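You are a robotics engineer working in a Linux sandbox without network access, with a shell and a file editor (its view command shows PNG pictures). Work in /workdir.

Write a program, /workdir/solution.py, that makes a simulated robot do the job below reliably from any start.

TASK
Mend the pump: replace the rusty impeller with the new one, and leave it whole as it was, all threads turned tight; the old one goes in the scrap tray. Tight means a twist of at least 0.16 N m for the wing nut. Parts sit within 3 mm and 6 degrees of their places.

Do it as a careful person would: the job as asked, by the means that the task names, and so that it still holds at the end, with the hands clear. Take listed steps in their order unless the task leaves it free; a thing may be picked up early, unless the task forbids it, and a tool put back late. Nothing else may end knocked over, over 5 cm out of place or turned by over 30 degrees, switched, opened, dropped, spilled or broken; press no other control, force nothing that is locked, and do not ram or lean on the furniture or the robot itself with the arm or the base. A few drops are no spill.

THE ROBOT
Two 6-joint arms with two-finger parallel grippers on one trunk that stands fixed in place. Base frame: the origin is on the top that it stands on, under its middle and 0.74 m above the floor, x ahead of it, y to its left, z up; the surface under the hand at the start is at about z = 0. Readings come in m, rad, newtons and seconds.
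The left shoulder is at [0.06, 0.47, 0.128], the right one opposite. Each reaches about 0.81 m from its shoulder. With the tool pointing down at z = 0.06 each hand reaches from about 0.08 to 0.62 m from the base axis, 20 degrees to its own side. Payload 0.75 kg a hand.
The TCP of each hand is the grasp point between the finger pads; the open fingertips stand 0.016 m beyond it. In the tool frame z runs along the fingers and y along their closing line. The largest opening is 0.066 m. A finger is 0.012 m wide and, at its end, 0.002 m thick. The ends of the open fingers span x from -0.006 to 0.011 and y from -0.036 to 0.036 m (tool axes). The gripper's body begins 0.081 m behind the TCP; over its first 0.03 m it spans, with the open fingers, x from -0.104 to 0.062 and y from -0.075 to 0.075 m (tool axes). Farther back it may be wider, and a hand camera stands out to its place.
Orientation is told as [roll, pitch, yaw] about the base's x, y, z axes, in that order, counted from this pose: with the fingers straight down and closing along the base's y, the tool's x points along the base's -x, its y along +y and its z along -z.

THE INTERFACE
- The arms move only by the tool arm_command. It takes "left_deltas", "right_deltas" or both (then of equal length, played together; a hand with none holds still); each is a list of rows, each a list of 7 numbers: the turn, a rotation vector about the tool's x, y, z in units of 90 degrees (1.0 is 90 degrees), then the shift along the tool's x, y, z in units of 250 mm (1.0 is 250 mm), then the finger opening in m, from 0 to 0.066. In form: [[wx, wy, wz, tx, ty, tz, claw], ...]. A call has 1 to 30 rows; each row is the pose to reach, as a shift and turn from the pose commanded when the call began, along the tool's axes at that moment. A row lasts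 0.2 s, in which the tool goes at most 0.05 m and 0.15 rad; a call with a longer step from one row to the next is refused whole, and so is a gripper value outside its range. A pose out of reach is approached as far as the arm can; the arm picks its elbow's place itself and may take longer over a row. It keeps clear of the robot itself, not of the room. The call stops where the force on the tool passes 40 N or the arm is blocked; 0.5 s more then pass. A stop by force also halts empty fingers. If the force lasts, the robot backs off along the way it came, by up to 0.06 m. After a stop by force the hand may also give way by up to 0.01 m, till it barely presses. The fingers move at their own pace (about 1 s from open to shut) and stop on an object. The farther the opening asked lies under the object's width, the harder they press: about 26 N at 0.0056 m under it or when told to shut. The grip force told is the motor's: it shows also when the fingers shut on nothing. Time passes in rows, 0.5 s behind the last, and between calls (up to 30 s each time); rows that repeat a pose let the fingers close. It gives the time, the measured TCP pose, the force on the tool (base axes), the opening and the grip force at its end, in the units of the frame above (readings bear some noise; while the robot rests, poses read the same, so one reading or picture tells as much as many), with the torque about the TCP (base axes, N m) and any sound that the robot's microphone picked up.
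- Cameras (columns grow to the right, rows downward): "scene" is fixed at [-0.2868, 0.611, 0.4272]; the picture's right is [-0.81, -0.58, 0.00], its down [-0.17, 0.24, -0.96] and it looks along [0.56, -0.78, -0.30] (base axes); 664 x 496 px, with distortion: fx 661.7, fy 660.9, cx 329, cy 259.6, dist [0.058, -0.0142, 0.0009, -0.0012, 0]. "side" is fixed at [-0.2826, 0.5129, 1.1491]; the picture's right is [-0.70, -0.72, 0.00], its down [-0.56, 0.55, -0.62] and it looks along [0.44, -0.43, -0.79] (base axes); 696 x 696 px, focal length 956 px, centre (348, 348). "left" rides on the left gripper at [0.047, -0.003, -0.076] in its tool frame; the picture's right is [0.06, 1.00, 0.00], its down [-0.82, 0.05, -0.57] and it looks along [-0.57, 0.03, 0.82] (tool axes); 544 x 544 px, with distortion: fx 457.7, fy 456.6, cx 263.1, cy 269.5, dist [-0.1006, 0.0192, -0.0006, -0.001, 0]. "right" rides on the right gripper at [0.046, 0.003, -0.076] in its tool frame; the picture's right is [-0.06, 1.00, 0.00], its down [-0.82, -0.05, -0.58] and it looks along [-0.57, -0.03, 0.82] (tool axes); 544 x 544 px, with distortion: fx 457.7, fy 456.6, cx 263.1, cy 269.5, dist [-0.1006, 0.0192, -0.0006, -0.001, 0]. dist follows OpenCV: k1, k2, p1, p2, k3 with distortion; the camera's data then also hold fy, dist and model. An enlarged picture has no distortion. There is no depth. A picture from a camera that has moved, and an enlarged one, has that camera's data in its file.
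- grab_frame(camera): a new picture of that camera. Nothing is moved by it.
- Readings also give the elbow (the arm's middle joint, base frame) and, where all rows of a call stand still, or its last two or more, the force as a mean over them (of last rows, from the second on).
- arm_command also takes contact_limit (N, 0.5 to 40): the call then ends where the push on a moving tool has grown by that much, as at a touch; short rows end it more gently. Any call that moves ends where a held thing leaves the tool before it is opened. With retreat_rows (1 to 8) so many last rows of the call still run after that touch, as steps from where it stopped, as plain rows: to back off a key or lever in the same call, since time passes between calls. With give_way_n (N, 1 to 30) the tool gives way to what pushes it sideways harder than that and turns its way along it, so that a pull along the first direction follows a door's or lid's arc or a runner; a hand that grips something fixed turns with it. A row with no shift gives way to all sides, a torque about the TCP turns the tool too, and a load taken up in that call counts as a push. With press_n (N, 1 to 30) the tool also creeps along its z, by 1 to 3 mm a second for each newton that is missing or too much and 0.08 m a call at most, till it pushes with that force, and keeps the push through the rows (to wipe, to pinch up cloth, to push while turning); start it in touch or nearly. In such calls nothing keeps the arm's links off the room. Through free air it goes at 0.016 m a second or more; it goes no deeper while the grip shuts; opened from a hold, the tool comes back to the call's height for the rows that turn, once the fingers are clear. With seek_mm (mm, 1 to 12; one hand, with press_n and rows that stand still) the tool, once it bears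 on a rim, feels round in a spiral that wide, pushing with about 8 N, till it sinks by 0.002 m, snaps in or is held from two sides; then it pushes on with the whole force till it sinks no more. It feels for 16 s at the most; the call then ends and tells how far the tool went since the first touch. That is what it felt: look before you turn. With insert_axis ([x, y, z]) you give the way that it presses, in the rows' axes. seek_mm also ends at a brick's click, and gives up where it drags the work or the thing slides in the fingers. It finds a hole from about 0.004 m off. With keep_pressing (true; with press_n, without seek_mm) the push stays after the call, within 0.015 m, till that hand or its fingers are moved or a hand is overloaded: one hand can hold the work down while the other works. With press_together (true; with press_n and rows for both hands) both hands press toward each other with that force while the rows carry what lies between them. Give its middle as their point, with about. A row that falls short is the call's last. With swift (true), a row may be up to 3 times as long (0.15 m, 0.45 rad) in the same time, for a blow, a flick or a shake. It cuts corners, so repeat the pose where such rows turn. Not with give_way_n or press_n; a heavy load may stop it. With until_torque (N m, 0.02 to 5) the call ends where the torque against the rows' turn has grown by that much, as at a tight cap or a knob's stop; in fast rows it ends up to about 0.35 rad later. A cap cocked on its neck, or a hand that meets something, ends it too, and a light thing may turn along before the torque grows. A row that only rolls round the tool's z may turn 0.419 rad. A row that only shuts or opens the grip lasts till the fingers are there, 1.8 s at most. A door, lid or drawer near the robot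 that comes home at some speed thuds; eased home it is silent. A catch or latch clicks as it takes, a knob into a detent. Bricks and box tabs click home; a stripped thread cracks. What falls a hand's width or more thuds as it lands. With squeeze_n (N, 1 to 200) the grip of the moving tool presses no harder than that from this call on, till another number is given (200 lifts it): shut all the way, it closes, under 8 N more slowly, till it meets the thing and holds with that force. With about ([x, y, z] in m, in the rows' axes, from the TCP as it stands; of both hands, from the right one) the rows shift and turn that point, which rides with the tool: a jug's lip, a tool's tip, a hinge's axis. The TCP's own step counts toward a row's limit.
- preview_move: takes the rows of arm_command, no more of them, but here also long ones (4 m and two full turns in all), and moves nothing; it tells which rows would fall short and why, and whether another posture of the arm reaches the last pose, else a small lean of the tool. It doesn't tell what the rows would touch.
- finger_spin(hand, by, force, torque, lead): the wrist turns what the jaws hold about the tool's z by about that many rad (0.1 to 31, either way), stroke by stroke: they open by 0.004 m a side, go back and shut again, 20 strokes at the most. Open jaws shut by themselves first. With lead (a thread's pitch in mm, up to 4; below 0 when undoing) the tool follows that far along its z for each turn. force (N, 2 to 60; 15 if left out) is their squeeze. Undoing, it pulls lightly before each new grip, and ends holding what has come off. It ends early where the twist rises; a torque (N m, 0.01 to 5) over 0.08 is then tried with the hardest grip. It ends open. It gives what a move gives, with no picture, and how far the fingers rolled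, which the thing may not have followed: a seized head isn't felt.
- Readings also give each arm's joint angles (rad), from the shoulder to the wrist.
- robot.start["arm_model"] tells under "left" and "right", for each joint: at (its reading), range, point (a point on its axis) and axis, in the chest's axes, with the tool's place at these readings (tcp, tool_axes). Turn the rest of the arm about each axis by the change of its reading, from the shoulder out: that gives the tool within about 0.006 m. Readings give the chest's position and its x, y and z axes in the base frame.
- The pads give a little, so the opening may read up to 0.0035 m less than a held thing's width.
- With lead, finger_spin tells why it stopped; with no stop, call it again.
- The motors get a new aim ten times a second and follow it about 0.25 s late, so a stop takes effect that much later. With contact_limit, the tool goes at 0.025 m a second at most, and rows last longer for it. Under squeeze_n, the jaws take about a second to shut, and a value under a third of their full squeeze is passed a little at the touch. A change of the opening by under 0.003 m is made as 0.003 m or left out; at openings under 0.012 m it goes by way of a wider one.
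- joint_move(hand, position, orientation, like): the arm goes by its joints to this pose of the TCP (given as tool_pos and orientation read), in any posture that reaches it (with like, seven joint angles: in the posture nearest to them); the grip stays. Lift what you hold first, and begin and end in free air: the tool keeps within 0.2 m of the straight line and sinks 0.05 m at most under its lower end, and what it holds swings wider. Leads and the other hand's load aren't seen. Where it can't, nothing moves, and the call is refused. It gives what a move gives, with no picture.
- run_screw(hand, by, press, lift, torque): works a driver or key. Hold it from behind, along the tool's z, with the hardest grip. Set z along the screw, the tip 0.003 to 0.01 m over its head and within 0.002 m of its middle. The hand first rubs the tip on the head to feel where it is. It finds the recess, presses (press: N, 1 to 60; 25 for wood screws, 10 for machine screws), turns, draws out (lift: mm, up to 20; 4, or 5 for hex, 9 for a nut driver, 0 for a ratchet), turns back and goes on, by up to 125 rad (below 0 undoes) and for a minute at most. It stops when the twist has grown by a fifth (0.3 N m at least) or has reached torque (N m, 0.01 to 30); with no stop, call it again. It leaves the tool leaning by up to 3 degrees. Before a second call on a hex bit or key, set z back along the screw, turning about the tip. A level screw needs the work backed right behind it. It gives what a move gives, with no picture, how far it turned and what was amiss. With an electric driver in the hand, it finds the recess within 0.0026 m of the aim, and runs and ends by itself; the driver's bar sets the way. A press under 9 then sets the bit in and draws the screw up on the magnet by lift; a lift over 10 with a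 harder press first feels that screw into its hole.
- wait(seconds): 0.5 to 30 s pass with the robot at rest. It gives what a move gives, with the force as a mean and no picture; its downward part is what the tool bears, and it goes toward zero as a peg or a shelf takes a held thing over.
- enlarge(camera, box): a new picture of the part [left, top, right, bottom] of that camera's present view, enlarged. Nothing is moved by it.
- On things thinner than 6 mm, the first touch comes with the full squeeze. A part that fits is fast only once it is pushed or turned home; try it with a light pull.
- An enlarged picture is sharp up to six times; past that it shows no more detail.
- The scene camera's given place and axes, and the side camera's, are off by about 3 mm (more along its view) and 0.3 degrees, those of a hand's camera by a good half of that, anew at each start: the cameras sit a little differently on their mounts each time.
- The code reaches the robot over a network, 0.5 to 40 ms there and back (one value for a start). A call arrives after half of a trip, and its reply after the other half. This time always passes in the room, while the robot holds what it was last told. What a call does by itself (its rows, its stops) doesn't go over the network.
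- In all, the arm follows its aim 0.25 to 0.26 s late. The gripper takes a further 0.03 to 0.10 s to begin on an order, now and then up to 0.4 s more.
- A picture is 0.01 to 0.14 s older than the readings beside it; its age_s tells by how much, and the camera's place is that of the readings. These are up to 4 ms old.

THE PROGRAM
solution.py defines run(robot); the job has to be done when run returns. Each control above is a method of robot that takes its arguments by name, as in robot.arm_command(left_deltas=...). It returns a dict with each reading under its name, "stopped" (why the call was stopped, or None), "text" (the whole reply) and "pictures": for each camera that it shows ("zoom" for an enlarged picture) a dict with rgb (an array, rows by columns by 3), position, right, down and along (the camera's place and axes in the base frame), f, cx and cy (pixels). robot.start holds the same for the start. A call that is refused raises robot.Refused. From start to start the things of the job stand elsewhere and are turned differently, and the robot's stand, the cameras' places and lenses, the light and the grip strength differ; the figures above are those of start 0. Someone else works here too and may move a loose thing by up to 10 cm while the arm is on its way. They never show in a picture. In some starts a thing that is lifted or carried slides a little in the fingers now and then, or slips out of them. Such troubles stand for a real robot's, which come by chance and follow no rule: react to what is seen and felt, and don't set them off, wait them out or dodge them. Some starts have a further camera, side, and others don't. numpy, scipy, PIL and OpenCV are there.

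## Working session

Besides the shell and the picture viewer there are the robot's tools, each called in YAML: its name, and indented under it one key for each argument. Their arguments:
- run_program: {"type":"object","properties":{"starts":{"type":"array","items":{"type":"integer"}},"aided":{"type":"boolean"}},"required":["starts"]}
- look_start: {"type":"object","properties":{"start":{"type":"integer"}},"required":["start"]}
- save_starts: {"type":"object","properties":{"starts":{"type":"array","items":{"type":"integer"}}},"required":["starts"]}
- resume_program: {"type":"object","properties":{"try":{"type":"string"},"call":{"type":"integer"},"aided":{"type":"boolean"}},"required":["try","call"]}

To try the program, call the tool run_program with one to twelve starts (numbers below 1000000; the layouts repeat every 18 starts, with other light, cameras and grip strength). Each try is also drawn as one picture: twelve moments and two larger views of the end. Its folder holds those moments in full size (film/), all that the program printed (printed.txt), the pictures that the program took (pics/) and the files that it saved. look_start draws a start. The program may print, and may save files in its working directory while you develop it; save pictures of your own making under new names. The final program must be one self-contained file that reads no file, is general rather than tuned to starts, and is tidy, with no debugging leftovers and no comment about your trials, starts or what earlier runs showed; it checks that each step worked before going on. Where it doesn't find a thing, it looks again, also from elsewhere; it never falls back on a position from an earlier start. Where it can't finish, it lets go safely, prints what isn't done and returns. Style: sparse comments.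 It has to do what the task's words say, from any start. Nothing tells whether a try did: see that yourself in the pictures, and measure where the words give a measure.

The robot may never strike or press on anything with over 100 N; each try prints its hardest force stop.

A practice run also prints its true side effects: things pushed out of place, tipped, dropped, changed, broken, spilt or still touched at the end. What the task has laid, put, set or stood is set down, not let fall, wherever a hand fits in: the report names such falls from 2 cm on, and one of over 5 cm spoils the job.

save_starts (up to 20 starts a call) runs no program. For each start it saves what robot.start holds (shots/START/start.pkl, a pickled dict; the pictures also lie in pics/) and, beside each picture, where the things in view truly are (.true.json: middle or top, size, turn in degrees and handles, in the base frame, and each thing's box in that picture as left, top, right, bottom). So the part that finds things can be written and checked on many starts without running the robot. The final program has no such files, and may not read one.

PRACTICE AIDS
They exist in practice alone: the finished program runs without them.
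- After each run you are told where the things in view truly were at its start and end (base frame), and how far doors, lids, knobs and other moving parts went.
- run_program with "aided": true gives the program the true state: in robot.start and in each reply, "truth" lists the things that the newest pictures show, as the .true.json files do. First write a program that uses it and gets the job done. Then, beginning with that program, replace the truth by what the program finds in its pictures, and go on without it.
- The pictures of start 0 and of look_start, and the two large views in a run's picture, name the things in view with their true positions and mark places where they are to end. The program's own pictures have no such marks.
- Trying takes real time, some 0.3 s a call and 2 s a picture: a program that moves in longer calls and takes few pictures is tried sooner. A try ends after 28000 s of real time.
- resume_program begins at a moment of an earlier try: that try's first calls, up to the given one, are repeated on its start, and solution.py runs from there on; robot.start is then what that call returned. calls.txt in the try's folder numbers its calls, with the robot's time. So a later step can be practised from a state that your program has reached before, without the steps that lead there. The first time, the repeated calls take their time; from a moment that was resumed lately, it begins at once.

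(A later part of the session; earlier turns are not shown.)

resume_program:
  try: "014_start0"
  call: 279
  aided: true

```text
start 0: the program ran to its end; ended at 554 s after 187 calls; force stops 0; side effects: none; picture: runs/021_start0/film.png
truly, at the start (base frame, m): new impeller middle [0.186, -0.137, 0.014], turned 3.0 degrees; pump cover middle [0.31, -0.003, 0.109], turned -90.0 degrees; wing nut middle [0.31, 0.055, 0.113], turned -90.0 degrees; wing nut middle [0.31, -0.061, 0.113], turned -90.0 degrees; rusty impeller middle [0.31, -0.003, 0.094], turned -90.0 degrees; scrap top [0.271, 0.153, 0.004], turned 179.0 degrees; scrap tray middle [0.271, 0.153, 0.014], turned 179.0 degrees; pump leaflet middle [0.614, -0.097, 0.133], turned -93.0 degrees
truly, at the end (base frame, m): new impeller middle [0.186, -0.137, 0.014], turned 3.0 degrees; pump cover middle [0.24, -0.269, 0.017], turned -90.0 degrees; wing nut middle [0.103, 0.261, 0.011], turned 78.0 degrees; wing nut middle [0.101, -0.26, 0.011], turned 94.0 degrees; rusty impeller middle [0.31, -0.003, 0.095], turned -94.0 degrees; scrap top [0.271, 0.153, 0.004], turned 179.0 degrees; scrap tray middle [0.271, 0.153, 0.014], turned 179.0 degrees; pump leaflet middle [0.614, -0.097, 0.133], turned -93.0 degrees
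 t=378.1 [310.5  -2.3 106.6] yaw 89.9 F [1.2, 3.1, 8.8] T [-0.1, 0.13, 0.02] w 0.0282 1.0  
 t=387.9 [310.1  -2.5 106.9] yaw 90.0 F [1.2, 1.7, 13.1] T [-0.02, 0.1, 0.0] w 0.0174 25.7  
m f p 0 0 24 hand 3.0 imp 0.0 -> 3.0 [-0.02  0.09  2.38 -0.08 -0.28  0.07] 0.0174 [-0.8, 0.5, -19.7]
    push 0.0:12 0.0:14 -2.0:16 -3.3:19 -3.4:24 -3.4:32 -> 0.0
 t=412.8 [310.   -1.6 106.6] yaw 89.9 F [-0.5, -0.7, 12.6] T [-0.07, 0.2, 0.07] w 0.0174 25.6  
m f p 0.3 0 3 hand 3.1 imp 0.0 -> 0.0 [-0.47  0.77  1.78 -0.46 -1.74  0.58] 0.0174 [-1.7, -2.7, -4.9]
 t=430.7 [310.2  -2.2 106.7] yaw 90.0 F [-0.8, 0.0, 16.7] T [-0.19, 0.25, 0.01] w 0.0174 26.8  
m f p 0.5 0 3 hand 3.7 imp 0.0 -> 0.0 [-0.79  0.76  2.24 -0.6  -2.31  0.93] 0.0174 [-1.6, -1.6, -3.1]
 t=448.4 [310.4  -2.3 106.7] yaw 90.2 F [-4.8, -8.0, 8.3] T [0.05, 0.03, 0.0] w 0.0174 26.3  
m f p 0.3 0 9 hand 4.3 imp 0.0 -> 0.0 [-0.48  0.76  2.45 -0.84 -1.55  0.72] 0.0174 [0.2, 3.0, -6.4]
 t=466.1 [310.1  -1.6 106.9] yaw 89.9 F [-0.2, -2.7, 12.5] T [-0.09, 0.09, -0.06] w 0.0174 26.0  
m f p 0.5 0 9 hand 6.6 imp 0.0 -> 0.0 [-0.71  1.33  4.09 -1.16 -2.1   0.97] 0.0174 [2.1, 4.6, -0.7]
 t=484.0 [309.9  -2.3 106.9] yaw 90.3 F [1.9, 6.8, 11.8] T [0.02, 0.15, 0.06] w 0.0174 25.9  
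m f p 0.5 -5 6 hand 11.3 imp 0.0 -> 0.0 [-1.2   2.69  6.94 -1.54 -4.67  1.87] 0.0177 [0.0, 2.7, 2.5]
 t=506.5 [309.8  -1.7 106.6] yaw 90.1 F [1.0, 1.6, 12.7] T [-0.06, 0.09, 0.0] w 0.0174 26.5  
m f p 0.5 5 6 hand 0.7 imp 0.0 -> 0.0 [-0.   -0.39  0.4   0.15 -0.29 -0.12] 0.0174 [-1.1, -3.1, -11.6]
 t=526.3 [310.2  -1.7 106.7] yaw 90.1 F [1.2, 1.4, 15.2] T [-0.2, 0.24, 0.02] w 0.0174 25.6  
m f p 0.2 0 15 hand 11.5 imp 0.0 -> 1.0 [-0.78  1.16  9.32 -0.   -1.94  0.64] 0.0174 [-3.6, -4.3, -11.3]
 t=544.3 [310.1  -2.4 107.9] yaw 90.0 F [0.6, 2.3, 13.2] T [0.01, 0.08, -0.02] w 0.0174 26.5  
m f p 0.8 0 3 hand 5.1 imp 1.0 -> 1.0 [-0.85  0.93  3.14 -1.06 -3.55  1.35] 0.0177 [3.8, 6.5, 3.5]
```

```bash
cd /workdir; ls runs | tail -1; head -n 12 runs/021*/printed.txt
```

```text
021_start0
 t=378.1 [310.5  -2.3 106.6] yaw 89.9 F [1.2, 3.1, 8.8] T [-0.1, 0.13, 0.02] w 0.0282 1.0  
 t=387.9 [310.1  -2.5 106.9] yaw 90.0 F [1.2, 1.7, 13.1] T [-0.02, 0.1, 0.0] w 0.0174 25.7  
m f p 0 0 24 hand 3.0 imp 0.0 -> 3.0 [-0.02  0.09  2.38 -0.08 -0.28  0.07] 0.0174 [-0.8, 0.5, -19.7]
    push 0.0:12 0.0:14 -2.0:16 -3.3:19 -3.4:24 -3.4:32 -> 0.0
 t=412.8 [310.   -1.6 106.6] yaw 89.9 F [-0.5, -0.7, 12.6] T [-0.07, 0.2, 0.07] w 0.0174 25.6  
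m f p 0.3 0 3 hand 3.1 imp 0.0 -> 0.0 [-0.47  0.77  1.78 -0.46 -1.74  0.58] 0.0174 [-1.7, -2.7, -4.9]
 t=430.7 [310.2  -2.2 106.7] yaw 90.0 F [-0.8, 0.0, 16.7] T [-0.19, 0.25, 0.01] w 0.0174 26.8  
m f p 0.5 0 3 hand 3.7 imp 0.0 -> 0.0 [-0.79  0.76  2.24 -0.6  -2.31  0.93] 0.0174 [-1.6, -1.6, -3.1]
 t=448.4 [310.4  -2.3 106.7] yaw 90.2 F [-4.8, -8.0, 8.3] T [0.05, 0.03, 0.0] w 0.0174 26.3  
m f p 0.3 0 9 hand 4.3 imp 0.0 -> 0.0 [-0.48  0.76  2.45 -0.84 -1.55  0.72] 0.0174 [0.2, 3.0, -6.4]
 t=466.1 [310.1  -1.6 106.9] yaw 89.9 F [-0.2, -2.7, 12.5] T [-0.09, 0.09, -0.06] w 0.0174 26.0  
m f p 0.5 0 9 hand 6.6 imp 0.0 -> 0.0 [-0.71  1.33  4.09 -1.16 -2.1   0.97] 0.0174 [2.1, 4.6, -0.7]
```

```bash
cd /workdir && ls && ls dev src runs && cat src/a_head.py src/b_mesh.py src/c_parts.py
```

```text
dev
mk.sh
pics
runs
shots
solution.py
src
start0
v
dev:
G.json
L.py
an1.py
an2.py
an3.py
an4.py
base0.py
cam0.py
e1.py
e2.py
e3.py
fits1.pkl
fits2.pkl
geo.py
kin0.py
kin1.py
mont.py
p.py
st_014.py
state.py
t1.out
t1.py
t2.py
t3.py
t4.py
t5.py
t6.py
t7.py
t8.py
x.py

runs:
002_start3
003_start0
004_start0
005_start0
006_start0
007_start0
008_start0
008_start1
008_start7
009_start13
009_start16
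009_start8
010_start16
011_start0
011_start1
011_start12
011_start7
012_start0
013_start0
014_start0
015_start0
016_start0
017_start0
018_start0
019_start0
020_start0
021_start0

src:
a_head.py
b_mesh.py
c_parts.py
d_vision.py
e_arm.py
"""Replace a pump's impeller.

Every part has a small mesh model whose edges are fitted to the pictures. The same fits calibrate
the arms, whose readings are some millimetres and degrees off, and show how a part sits in the fingers.
"""
import cv2
import numpy as np
from scipy.spatial.transform import Rotation

MM = 1e-3
DEG = np.pi / 180
DOWN = np.diag([-1.0, 1.0, -1.0])


class Trouble(Exception):
    """A step could not be done."""


# ---------------------------------------------------------------- poses

def rot(vector):
    return cv2.Rodrigues(np.asarray(vector, float))[0]


def rotvec(R):
    return Rotation.from_matrix(R[:3, :3]).as_rotvec()


def frame(p=(0, 0, 0), R=np.eye(3)):
    M = np.eye(4)
    M[:3, :3], M[:3, 3] = R, p
    return M


def upright(p, yaw=0.0):
    return frame(p, rot([0, 0, yaw]))


def pointing_down(p, yaw=0.0):
    return frame(p, rot([0, 0, yaw]) @ DOWN)


def inv(M):
    return frame(-M[:3, :3].T @ M[:3, 3], M[:3, :3].T)


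def carry(M, points):
    return np.asarray(points) @ M[:3, :3].T + M[:3, 3]


def nudge(M, d):
    """M shifted by d[:3] and turned by d[3:] about its own origin, in the parent's axes."""
    return frame(M[:3, 3] + d[:3], rot(d[3:]) @ M[:3, :3])


def lift(M, height):
    return nudge(M, np.array([0, 0, height, 0, 0, 0]))


def gap(A, B):
    """The nudge that takes B to A."""
    return np.r_[A[:3, 3] - B[:3, 3], rotvec(A[:3, :3] @ B[:3, :3].T)]


def heading(M):
    """Turn about the vertical, of an upright part or of a hand that points down."""
    return np.arctan2(-M[0, 1], M[1, 1])


def lean(M):
    return np.arccos(np.clip(M[2, 2], -1, 1))


def wrap(angle, period=2 * np.pi):
    return (angle + period / 2) % period - period / 2


def unit(v):
    return v / np.maximum(np.linalg.norm(v, axis=-1, keepdims=True), 1e-12)


# ---------------------------------------------------------------- part models (mm)

def lathe(profile, at=(0, 0), n=32, phase=0.0):
    a = np.arange(n) * 2 * np.pi / n + phase
    return np.array([np.c_[at[0] + r * np.cos(a), at[1] + r * np.sin(a), np.full(n, z)] for r, z in profile])


def prism(*layers):
    """Stack of (outline, height), closed at both ends."""
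    rings = [np.c_[outline, np.full(len(outline), z)] for outline, z in layers]
    return np.array([rings[0] * 0 + rings[0].mean(0)] + rings + [rings[-1] * 0 + rings[-1].mean(0)])


def rounded(half_x, half_y, radius, at=(0, 0)):
    a = np.linspace(0, np.pi / 2, 6)
    corner = np.c_[half_x - radius + radius * np.cos(a), half_y - radius + radius * np.sin(a)]
    half = np.vstack([corner, corner[::-1] * [-1, 1]])
    return np.vstack([half, -half]) + at


def turned(solid, angle):
    return solid @ rot([0, 0, angle]).T


class Model:
    """Triangles of some lofted solids, and points along all their edges."""

    def __init__(self, solids, step, period=2 * np.pi, creases=True):
        self.period = period
        faces, edges, normals, base = [], [], [], 0
        for solid in solids:
            m, n = solid.shape[:2]
            k = base + np.arange(m * n).reshape(m, n)
            k1 = np.roll(k, -1, 1)
            beside = np.roll(solid, -1, 1)
            area = np.cross(beside[1:] - solid[:-1], solid[1:] - beside[:-1])
            outward = unit(area) * np.sign(np.sum(area * (solid[:-1] + beside[1:] - 2 * solid.mean((0, 1)))))
            faces += [np.stack([k[:-1], k1[:-1], k1[1:]], -1), np.stack([k[:-1], k1[1:], k[1:]], -1)]
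            edges += [np.stack([k[1:-1], k1[1:-1]], -1), np.stack([k[:-1], k[1:]], -1)]
            normals += [np.stack([outward[:-1], outward[1:]], 2), np.stack([np.roll(outward, 1, 1), outward], 2)]
            base += m * n
        self.vertices = np.vstack([s.reshape(-1, 3) for s in solids]) * MM
        corners = self.vertices[np.vstack([f.reshape(-1, 3) for f in faces])]
        area = np.cross(corners[:, 1] - corners[:, 0], corners[:, 2] - corners[:, 0])
        self.triangles = corners[np.linalg.norm(area, axis=1) > 1e-10]
        edges = np.vstack([e.reshape(-1, 2) for e in edges])
        normals = np.vstack([x.reshape(-1, 2, 3) for x in normals])
        bend = np.sum(normals[:, 0] * normals[:, 1], 1)
        span = self.vertices[edges[:, 1]] - self.vertices[edges[:, 0]]
        length = np.linalg.norm(span, axis=1) * (bend < 0.9999)
        count = np.diff(np.floor(np.r_[0, np.cumsum(length)] / (step * MM))).astype(int)
        which = np.repeat(np.arange(len(edges)), count)
        self.ends = edges[which]
        self.along = np.concatenate([(np.arange(c) + 0.5) / c for c in count if c])
        self.points = self.vertices[self.ends[:, 0]] + self.along[:, None] * span[which]
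        self.tangents = unit(span[which])
        self.normals = normals[which]
        self.sharp = (bend[which] < np.cos(32 * DEG)) & creases


def eared(radius, half, reach, corner):
    a = np.linspace(-1, 1, 21) * np.arccos(half / radius)
    side = np.vstack([radius * np.c_[np.cos(a), np.sin(a)], rounded(half, reach, corner)[:12]])
    return np.vstack([side, -side])


def pump_solids():
    """Origin on the table under the shaft, x along the outlet, y through the studs."""
    plate, box = rounded(56, 62, 10), rounded(10, 20, 2, (-45.5, 0))
    outlet = [lathe([(0, 36), (9.5, 36), (9.5, 76)], (-22, 84), 24),
              lathe([(0, 75), (11.8, 75), (11.8, 80.5), (0, 80.5)], (-22, 84), 6),
              lathe([(6.3, 79.5), (6.3, 99), (0, 99)], (-22, 84), 24)]
    solids = [prism((plate, 0), (plate, 6)), prism((box, 19), (box, 49)),
              lathe([(0, 5), (40, 5), (40, 58), (25, 58), (25, 70)]),
              lathe([(0, 70), (43.9, 70), (43.9, 94), (30.8, 94), (30.8, 79), (0, 79)], n=48)] + [s[..., [2, 0, 1]] for s in outlet]
    for side in (1, -1):
        lug = np.vstack([rounded(11, 69, 10.7)[:12], [(-11, 38), (11, 38)]]) * side
        solids += [prism((lug, 83), (lug, 93.8)), lathe([(4, 93), (4, 112.3), (3, 113.3), (0, 113.3)], (0, side * 58), 16)]
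        solids += [lathe([(7, 5), (7, 7.5), (0, 7.5)], (x, side * 50), 20) for x in (44, -44)]
    return solids


def cover_solids():
    """Origin in the middle of the underside, ears along y."""
    plate, top = eared(44, 11.2, 69.2, 7.6), eared(43, 10.2, 68.2, 6.6)
    neck = [(14.9, 8), (14.9, 29), (16, 30.1), (16, 30.9), (14.9, 32), (14.9, 33.3), (14.4, 33.8), (10.8, 33.8), (10.8, 8)]
    holes = [lathe([(4.5, 9.9), (4.5, 10.1), (0, 10.1)], (0, y), 20) for y in (58, -58)]
    return [prism((plate, 3), (plate, 9), (top, 10)), lathe(neck)] + holes


def nut_solids():
    """Origin in the middle of the underside, wings along x."""
    outline = np.array([(7, 2.6), (13.25, 5.3), (19.4, 13.8), (19.4, 19.1), (16.1, 22.3), (10.9, 20.1), (6.5, 11.8)])
    wing = prism((outline, -1.75), (outline, 1.75))[..., [0, 2, 1]]
    hub = lathe([(4.1, 0), (8.3, 0), (8.3, 10.8), (7.9, 11.2), (4.1, 11.2), (4.1, 0)], n=24)
    return [hub, wing, turned(wing, np.pi)]


def impeller_solids():
    """Origin in the middle of the underside; a corner of the hexagonal bore lies on x."""
    sides = [(8.5, -38.5, -17.8), (15.1, -17.8, -5.9), (21.6, 0.7, 9.1), (27.7, 17.4, 23.7)]
    vane = np.array([[(r * np.cos(a * DEG), r * np.sin(a * DEG), z) for a, z in ((a0, 2.7), (a0, 12), (a1, 12), (a1, 2.7))]
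                     for r, a0, a1 in sides])
    vane = np.concatenate([vane, vane[-1:] * 0 + vane[-1].mean(0)])
    hexagon = np.cos(30 * DEG) / np.cos((np.arange(24) % 4 * 15 - 30) * DEG)
    bore = lathe([(6.1, 28), (5.2, 27.1), (5.2, 5)], n=24) * np.c_[hexagon, hexagon, np.ones(24)]
    hub = np.concatenate([lathe([(9, 2.5), (9, 27.4), (8.4, 28)], n=24), bore])
    return [lathe([(0, 0), (27.8, 0), (27.8, 3), (0, 3)]), hub] + [turned(vane, k * 60 * DEG) for k in range(6)]


def tray_solids():
    rings = [np.c_[rounded(60 - inset, 50 - inset, 8.3 - inset), np.full(24, z)] for inset, z in ((0, 0), (0, 27), (3, 27), (3, 4))]
    return [np.array(rings + [rings[-1] * [0, 0, 1]])]


def finger_model(opening):
    """Both fingers, in the tool's axes."""
    layers = [(-1.4, 8.6, 0.23, 2.0, 16), (-16.9, 16.8, 4.44, 22.8, -28), (-28, 27.9, 6, 27.4, -45)]
    finger = prism(*[(np.array([(a, i), (b, i), (b, o), (a, o)]) + [0, opening / MM / 2], z) for a, b, i, o, z in layers])
    return Model([finger, finger * [1, -1, 1]], 1.0, creases=False)


STUD = 58 * MM
MIDDLE = 100 * MM
CLOSED_PUMP = Model([s - [0, 0, 100] for s in pump_solids() + [s + [0, 0, 92] for s in cover_solids()[:2]]
                     + [s + [0, y, 102] for s in nut_solids() for y in (58, -58)]], 2.0)
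COVERED_PUMP = Model([s - [0, 0, 100] for s in pump_solids() + [s + [0, 0, 92] for s in cover_solids()]], 2.0)
OPEN_PUMP = Model([s - [0, 0, 100] for s in pump_solids()], 2.0)
COVER = Model(cover_solids(), 1.5, np.pi)
IMPELLER = Model(impeller_solids(), 1.0, 60 * DEG)
TRAY = Model(tray_solids(), 3.0, np.pi)
NUT = Model(nut_solids(), 0.6, np.pi)
```

```bash
cd /workdir && cat src/d_vision.py src/e_arm.py
```

```text
# ---------------------------------------------------------------- pictures

class View:
    """A picture, the camera's pose, and what is known to stand in the way."""

    def __init__(self, picture, pose=None):
        self.rgb = np.ascontiguousarray(picture["rgb"], np.uint8)
        axes = np.array([picture["right"], picture["down"], picture["along"]]).T
        self.pose = frame(picture["position"], Rotation.from_matrix(axes).as_matrix()) if pose is None else pose
        self.focal = np.array([picture["f"], picture.get("fy", picture["f"])])
        self.centre = np.array([picture["cx"], picture["cy"]])
        self.dist = np.array(picture.get("dist", np.zeros(5)), float)
        self.size = np.array(self.rgb.shape[1::-1])
        self.blockers = []
        self.lab = cv2.cvtColor(cv2.GaussianBlur(self.rgb.astype(np.float32) / 255, (0, 0), 0.8), cv2.COLOR_RGB2Lab)
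        tones = np.dstack([20 * np.sqrt(self.lab[..., 0] + 4), 2 * cv2.GaussianBlur(self.lab[..., 1:], (0, 0), 0.8)])
        gx, gy = (cv2.Sobel(tones, cv2.CV_32F, *d, scale=1 / 8) for d in ((1, 0), (0, 1)))
        self.tensor = np.dstack([(gx * gx).sum(2), (gx * gy).sum(2), (gy * gy).sum(2)])
        self.maps = {}

    def project(self, points):
        X = (points - self.pose[:3, 3]) @ self.pose[:3, :3]
        depth = np.maximum(X[..., 2], 1e-3)
        x, y = np.clip(X[..., 0] / depth, -1.2, 1.2), np.clip(X[..., 1] / depth, -1.2, 1.2)
        k1, k2, p1, p2, k3 = self.dist
        r2 = x * x + y * y
        s = 1 + r2 * (k1 + r2 * (k2 + r2 * k3))
        return np.stack([x * s + 2 * p1 * x * y + p2 * (r2 + 2 * x * x),
                         y * s + 2 * p2 * x * y + p1 * (r2 + 2 * y * y)], -1) * self.focal + self.centre

    def inside(self, uv, margin=3):
        return np.all((uv > margin) & (uv < self.size - 1 - margin), -1)

    def scale(self, point):
        """Pixels per metre at this point."""
        return self.focal[0] / max((point - self.pose[:3, 3]) @ self.pose[:3, 2], 0.02)

    def hidden(self, points, things, slack=0.7 * MM):
        eye = self.pose[:3, 3]
        rays = (points - eye).astype(np.float32)
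        limit = 1 + slack / np.linalg.norm(rays, axis=1, keepdims=True)
        out = np.zeros(len(points), bool)
        for model, pose in things:
            corners = carry(pose, model.triangles) - eye
            sides = np.cross(np.roll(corners, 1, 1), np.roll(corners, 2, 1))
            volume = np.sum(sides[:, 0] * corners[:, 0], 1)
            keep = np.abs(volume) > 1e-13
            sides = (sides[keep] / volume[keep, None, None]).astype(np.float32)
            for i in range(0, len(rays), 128):
                a, b, c = (rays[i:i + 128] @ sides[:, j].T for j in range(3))
                out[i:i + 128] |= np.any((np.minimum(np.minimum(a, b), c) >= 0) & (a + b + c > limit[i:i + 128]), 1)
        return out

    def outline(self, model, pose, whole=False):
        """Indices of the model's edge points that show, and a weight for each."""
        points = carry(pose, model.points)
        normals = model.normals @ pose[:3, :3].T
        facing = np.einsum("nkj,nj->nk", normals, self.pose[:3, 3] - points) > 0
        contour = facing[:, 0] != facing[:, 1]
        shown = contour | (model.sharp & facing[:, 0])
        if not whole:
            shown &= self.inside(self.project(points))
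        index = np.flatnonzero(shown)
        raised = points[index] + 0.15 * MM * unit(normals[index].sum(1))
        index = index[~self.hidden(raised, [(model, pose)] + ([] if whole else self.blockers))]
        return index, np.where(contour[index], 1.0, 0.6)

    def edge_lines(self, model, pose, index):
        points = carry(pose, model.points[index])
        uv = self.project(points)
        along = unit(self.project(points + 0.2 * MM * model.tangents[index] @ pose[:3, :3].T) - uv)
        return points, uv, along[:, ::-1] * [1, -1]

    @staticmethod
    def edginess(tensor, nx, ny):
        across = np.maximum(tensor[..., 0] * nx * nx + 2 * tensor[..., 1] * nx * ny + tensor[..., 2] * ny * ny, 0)
        return np.sqrt(across), (across / (tensor[..., 0] + tensor[..., 2] + 0.3)) ** 3

    def edge_maps(self, reach):
        """For each of twelve directions: how much more edge lies within reach pixels than is usual there."""
        if reach not in self.maps:
            maps = []
            for a in np.arange(12) * np.pi / 12:
                strength, aligned = self.edginess(self.tensor, np.float32(np.cos(a)), np.float32(np.sin(a)))
                near = cv2.dilate(aligned * strength / (strength + 5), np.ones((2 * reach - 1,) * 2, np.uint8))
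                near = cv2.GaussianBlur(near, (0, 0), 0.6 * reach)
                maps.append(near - 0.5 * cv2.blur(near, (10 * reach + 1,) * 2))
            self.maps[reach] = np.array(maps)
        return self.maps[reach]

    def nearest_edges(self, uv, normal, reach):
        """Offset along each normal to the likeliest edge, and that edge's quality."""
        steps = np.arange(-np.ceil(reach) - 1, np.ceil(reach) + 1.1, 0.5)
        grid = (uv[:, None] + steps[:, None] * normal[:, None]).astype(np.float32)
        tensor = cv2.remap(self.tensor, grid[..., 0], grid[..., 1], cv2.INTER_LINEAR)
        strength, aligned = self.edginess(tensor, normal[:, :1], normal[:, 1:])
        before, at, after = strength[:, :-2], strength[:, 1:-1], strength[:, 2:]
        quality = aligned[:, 1:-1] * at / (at + 4) * (at >= before) * (at > after)
        offset = steps[1:-1] + 0.25 * (after - before) / np.maximum(2 * at - before - after, 1e-6)
        best = np.argmax(quality * np.exp(-(steps[1:-1] / reach) ** 2), 1)
        rows = np.arange(len(uv))
        quality = quality[rows, best]
        return np.where(quality > 0, offset[rows, best], 0), quality


class Fit:
    """A model's pose, refined on a picture's edges. The prior is a pose and a spread for each of its six nudges."""

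    def __init__(self, view, model, pose, prior, spread, reaches=(6, 4, 3, 2, 1.5, 1.5)):
        self.pose, self.score, self.share, self.information = pose, 0.0, 0.0, np.zeros((6, 6))
        stiffness = np.diag(1 / np.asarray(spread, float) ** 2)
        for i, reach in enumerate(reaches):
            if i % 3 == 0:
                index, weight = view.outline(model, self.pose)
                if len(index) < 20:
                    return
            points, uv, normal = view.edge_lines(model, self.pose, index)
            offset, quality = view.nearest_edges(uv, normal, reach)
            pull = np.stack([np.sum((view.project(points + 1e-5 * e) - uv) * normal, 1) for e in np.eye(3)], 1) / 1e-5
            J = np.c_[pull, np.cross(points - self.pose[:3, 3], pull)]
            back = gap(prior, self.pose)
            step = np.zeros(6)
            for _ in range(4):
                w = weight * quality / (1 + ((offset - J @ step) / (0.5 * reach)) ** 2) ** 2 / 4
                self.information = J.T @ (J * w[:, None])
                step = np.linalg.solve(self.information + stiffness, J.T @ (w * offset) + stiffness @ back)
            self.pose = nudge(self.pose, step)
        miss = offset - J @ step
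        self.score = np.sum(weight * quality * np.exp(-(miss / 1.2) ** 2)) / weight.sum()
        self.share = len(index) / max(len(view.outline(model, self.pose, whole=True)[0]), 1)
        self.count = len(index)


def locate(view, model, prior, reach, spread, turn=0.0, tries=5):
    """Best fit within reach (x, y, z) and turn of the prior pose."""
    scale = view.scale(prior[:3, 3])
    pixels = int(np.clip(round(scale * max(reach) / 9), 2, 6))
    step = 1.6 * pixels / scale
    axes = [np.linspace(-r, r, 2 * int(round(r / (step * s))) + 1) if r > step * s / 2 else [0.0]
            for r, s in zip(reach, (1, 1, 2))]
    shifts = np.stack(np.meshgrid(*axes), -1).reshape(-1, 3)
    radius = np.percentile(np.linalg.norm(model.points[:, :2], axis=1), 80)
    turn = min(turn, model.period / 2)
    count = int(round(turn * radius / step))
    maps = view.edge_maps(pixels)
    found = []
    for angle in np.arange(-count, count + 1) * turn / (count + 0.5):
        pose = frame(prior[:3, 3], prior[:3, :3] @ rot([0, 0, angle]))
        index, weight = view.outline(model, pose)
        if len(index) < 20:
            continue
        index, weight = index[::len(index) // 200 + 1], weight[::len(index) // 200 + 1]
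        points, _, normal = view.edge_lines(model, pose, index)
        bins = np.round(np.arctan2(normal[:, 1], normal[:, 0]) * 12 / np.pi).astype(int) % 12
        uv = np.clip(np.round(view.project((points + shifts[:, None]).astype(np.float32))), 0, view.size - 1).astype(int)
        score = maps[bins, uv[..., 1], uv[..., 0]] @ weight / weight.sum()
        found += [(score[i], frame(pose[:3, 3] + shifts[i], pose[:3, :3])) for i in np.argsort(-score)[:20]]
    starts = [prior]
    for _, pose in sorted(found, key=lambda f: -f[0]):
        if len(starts) <= tries and all(np.linalg.norm(gap(pose, s) * [1, 1, 0.5, 0, 0, radius]) > 1.5 * step for s in starts):
            starts.append(pose)
    fits = [Fit(view, model, s, prior, spread, (2 * pixels, 1.4 * pixels, pixels + 1, 3, 2, 1.5)) for s in starts]
    best = max(fits, key=lambda f: f.score)
    return Fit(view, model, best.pose, prior, spread, (3, 2, 1.5, 1.5))


# ---------------------------------------------------------------- arms

class Link:
    """The robot, and its newest readings."""

    def __init__(self, robot):
        self.robot, self.start, self.now = robot, robot.start, robot.start

    def do(self, control, **arguments):
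        self.now = getattr(self.robot, control)(**arguments)
        return self.now

    def picture(self, camera):
        return self.robot.grab_frame(camera=camera)["pictures"][camera]


class Arm:
    """One arm, moved in true poses: joint errors are learnt from pictures, sag and friction are fed forward."""

    JOINTS = [0, 1, 3, 4, 5, 6]
    FRICTION = np.array([5.0, 11.0, 7.5, 2.3, 2.5, 6.0]) * 1e-3
    STILL = np.array([0.9, 1.5, 2.0, 2.0, 2.0, 4.0]) * 1e-3
    # Spreads of the errors: joint zeros, joint flex under the weight, the arm's base, the camera's mount.
    SPREAD = np.array([.012, .015, .015, .035, .035, .05] + [1e-6, .02, .03, .05, .05, 1e-6]
                      + [.004, .004, .002, .002, .002, .015] + [.0004] * 3 + [.003] * 3)

    def __init__(self, link, side):
        self.link, self.side = link, side
        model = link.start["arm_model"][side]
        chest = [0, 0, link.start["chest position"][2]]
        self.zero = np.array(model["at"])[self.JOINTS]
        self.range = np.array(model["range"])[self.JOINTS]
        self.points = np.array(model["point"])[self.JOINTS] + chest
        self.axes = unit(np.array(model["axis"])[self.JOINTS])
        self.home = frame(np.add(model["tcp"], chest), Rotation.from_matrix(np.transpose(model["tool_axes"])).as_matrix())
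        self.mount = inv(self.reading) @ View(link.start["pictures"][side]).pose
        self.errors, self.anchor, self.sightings = np.zeros(24), np.zeros(3), []
        self.command, self.opening, self.held = self.reading, self.read("width"), None

    def read(self, name):
        return self.link.now[f"{self.side}_{name}"]

    @property
    def reading(self):
        return frame(self.read("tool_pos"), Rotation.from_euler("xyz", self.read("orientation")).as_matrix() @ DOWN)

    @property
    def joints(self):
        return self.solve(self.reading, np.array(self.read("joint angles"))[self.JOINTS], self.nominal)

    @property
    def pose(self):
        return self.actual(self.joints)[0]

    def nominal(self, q):
        """Tool pose and Jacobian of the arm as drawn."""
        M, axes, points = np.eye(4), [], []
        for axis, point, angle in zip(self.axes, self.points, q - self.zero):
            axes.append(M[:3, :3] @ axis)
            points.append(carry(M, point))
            R = rot(axis * angle)
            M = M @ frame(point - R @ point, R)
        M = M @ self.home
        return M, np.vstack([np.cross(axes, M[:3, 3] - points).T, np.transpose(axes)])

    def actual(self, q):
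        M, J = self.nominal(q + self.errors[:6] + self.errors[6:12] * self.nominal(q)[1][2])
        return nudge(frame(self.anchor), self.errors[12:18]) @ frame(-self.anchor) @ M, J

    def solve(self, M, q, model=None):
        for _ in range(40):
            pose, J = (model or self.actual)(q)
            miss = gap(M, pose)
            if np.abs(miss).max() < 1e-5:
                break
            step = np.linalg.solve(J.T @ J + 1e-6 * np.eye(6), J.T @ miss)
            q = q + step * min(1, 0.4 / np.abs(step).max())
        return q

    def posture(self, M):
        """Joint angles for a pose that points roughly down, or None if it is out of easy reach."""
        q = self.zero.copy()
        q[5] += self.axes[5, 2] * wrap(heading(M) - heading(self.home))
        q = self.solve(M, q)
        room = np.minimum(q - self.range[:, 0], self.range[:, 1] - q)
        return q if np.abs(gap(M, self.actual(q)[0])).max() < 1e-4 and room.min() > 0.08 and room[2] > 0.3 else None

    def sag(self, q):
        return np.array([0, -6.6 - 57.5 * self.nominal(q)[1][2, 1], 13, 0, -1, 0]) * 1e-3

    def send(self, poses, **options):
        """Command these nominal poses, one a row."""
        path = [self.command]
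        for M in poses:
            start, step = path[-1], gap(M, path[-1])
            roll = np.linalg.norm((inv(start) @ M)[:3, 2:] - [[0, 0], [0, 0], [1, 0]]) < 1e-9
            n = int(max(np.linalg.norm(step[:3]) / 0.048, np.linalg.norm(step[3:]) / (0.41 if roll else 0.145))) + 1
            path += [nudge(start, step * k / n) for k in range(1, n)] + [M]
        for i in range(1, len(path), 30):
            steps = [inv(self.command) @ M for M in path[i:i + 30]]
            rows = [[*(rotvec(D) / (np.pi / 2)).tolist(), *(D[:3, 3] / 0.25).tolist(), float(self.opening)] for D in steps]
            self.link.do("arm_command", **{self.side + "_deltas": rows}, **options)
            self.command = path[i:i + 30][-1]
            if self.link.now["stopped"]:
                self.command = self.reading
                return False
        return True

    def jump(self, M):
        """A move by the joints, through free air. It also tells the program again what the arm is aiming at."""
        q = self.solve(M, self.joints)
        self.command = self.nominal(q - self.sag(q))[0]
        self.link.do("joint_move", hand=self.side, position=self.command[:3, 3].tolist(),
                     orientation=Rotation.from_matrix(self.command[:3, :3] @ DOWN).as_euler("xyz").tolist(),
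                     like=np.insert(q, 2, 0).tolist())

    def move(self, *targets, step=0.03, **options):
        """Straight lines through these poses."""
        q, start, rows = self.joints, self.pose, []
        for M in targets:
            span = gap(M, start)
            n = int(max(np.linalg.norm(span[:3]) / step, np.linalg.norm(span[3:]) / 0.12)) + 1
            for k in range(1, n + 1):
                goal = self.solve(nudge(start, span * k / n), q)
                way = np.sign(goal - q) * (np.abs(goal - q) > self.STILL / n)
                q = goal
                rows.append(self.nominal(q + way * self.FRICTION - self.sag(q))[0])
            start = M
        return self.send(rows, **options)

    def settle(self, M, within=0.6 * MM, height=1.5 * MM, tries=12):
        """Creep up on a pose against the joints' friction."""
        goal = self.solve(M, self.joints)
        extra, last = np.zeros(6), np.zeros(6)
        for _ in range(tries):
            miss = gap(M, self.pose)
            if np.linalg.norm(miss[:2]) < within and abs(miss[2]) < height and np.abs(miss[3:]).max() < 0.015:
                return True
            q = self.joints
            way = np.sign(goal - q) * (np.abs(goal - q) > self.STILL)
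            extra = np.where(way == last, np.clip(extra + 0.7 * (goal - q), -0.012, 0.012), 0) * np.abs(way)
            last = way
            self.send([self.nominal(np.where(way != 0, goal + way * self.FRICTION + extra, q) - self.sag(q))[0]])
        return False

    def roll(self, angle, step=0.4, **options):
        n = int(abs(angle) / step) + 1
        return self.send([self.command @ upright((0, 0, 0), angle * k / n) for k in range(1, n + 1)], **options)

    def grip(self, opening, **options):
        self.opening = opening
        self.send([self.command], **options)
        return self.read("width")

    def look(self):
        view = View(self.link.picture(self.side), self.pose @ nudge(np.eye(4), self.errors[18:]) @ self.mount)
        view.joints = self.joints
        view.blockers = [(finger_model(self.read("width")), self.pose)]
        return view

    def find_fingers(self):
        """Correct the camera's mount by where the fingers show."""
        view = self.look()
        (fingers, pose), view.blockers = view.blockers[0], []
        fit = Fit(view, fingers, pose, pose, [0.002] * 3 + [1e-4] * 3, (12, 9, 6, 4, 3, 2, 1.5, 1.5))
        if fit.score > 0.3:
            self.mount = inv(fit.pose) @ view.pose
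        return fit

    def learn(self, view, fit, truth):
        """Take in one more sighting of the pump, whose pose is truth, and estimate the arm's errors anew."""
        noise = 6 * np.linalg.inv(fit.information + np.eye(6)) + np.diag([0.25 * MM] * 3 + [0.1 * DEG] * 3) ** 2
        self.sightings.append((view.joints, self.mount @ inv(view.pose) @ fit.pose, np.linalg.inv(noise)))
        self.anchor = truth[:3, 3]
        for _ in range(4):
            H, b = np.diag(self.SPREAD ** -2.0), -self.errors * self.SPREAD ** -2.0
            for q, seen, weight in self.sightings:
                tool, J = self.actual(q)
                pump = tool @ nudge(np.eye(4), self.errors[18:]) @ seen
                lever = np.eye(6)
                lever[:3, 3:] = np.cross(np.eye(3), pump[:3, 3] - tool[:3, 3]).T
                A = np.hstack([lever @ J, lever @ J * J[2], np.eye(6), lever @ np.kron(np.eye(2), tool[:3, :3])])
                miss = gap(truth, pump)
                weight = weight / (1 + (miss @ weight @ miss / 30 if len(self.sightings) > 3 and _ else 0))
                H, b = H + A.T @ weight @ A, b + A.T @ weight @ miss
            self.errors = self.errors + np.linalg.solve(H, b)
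```

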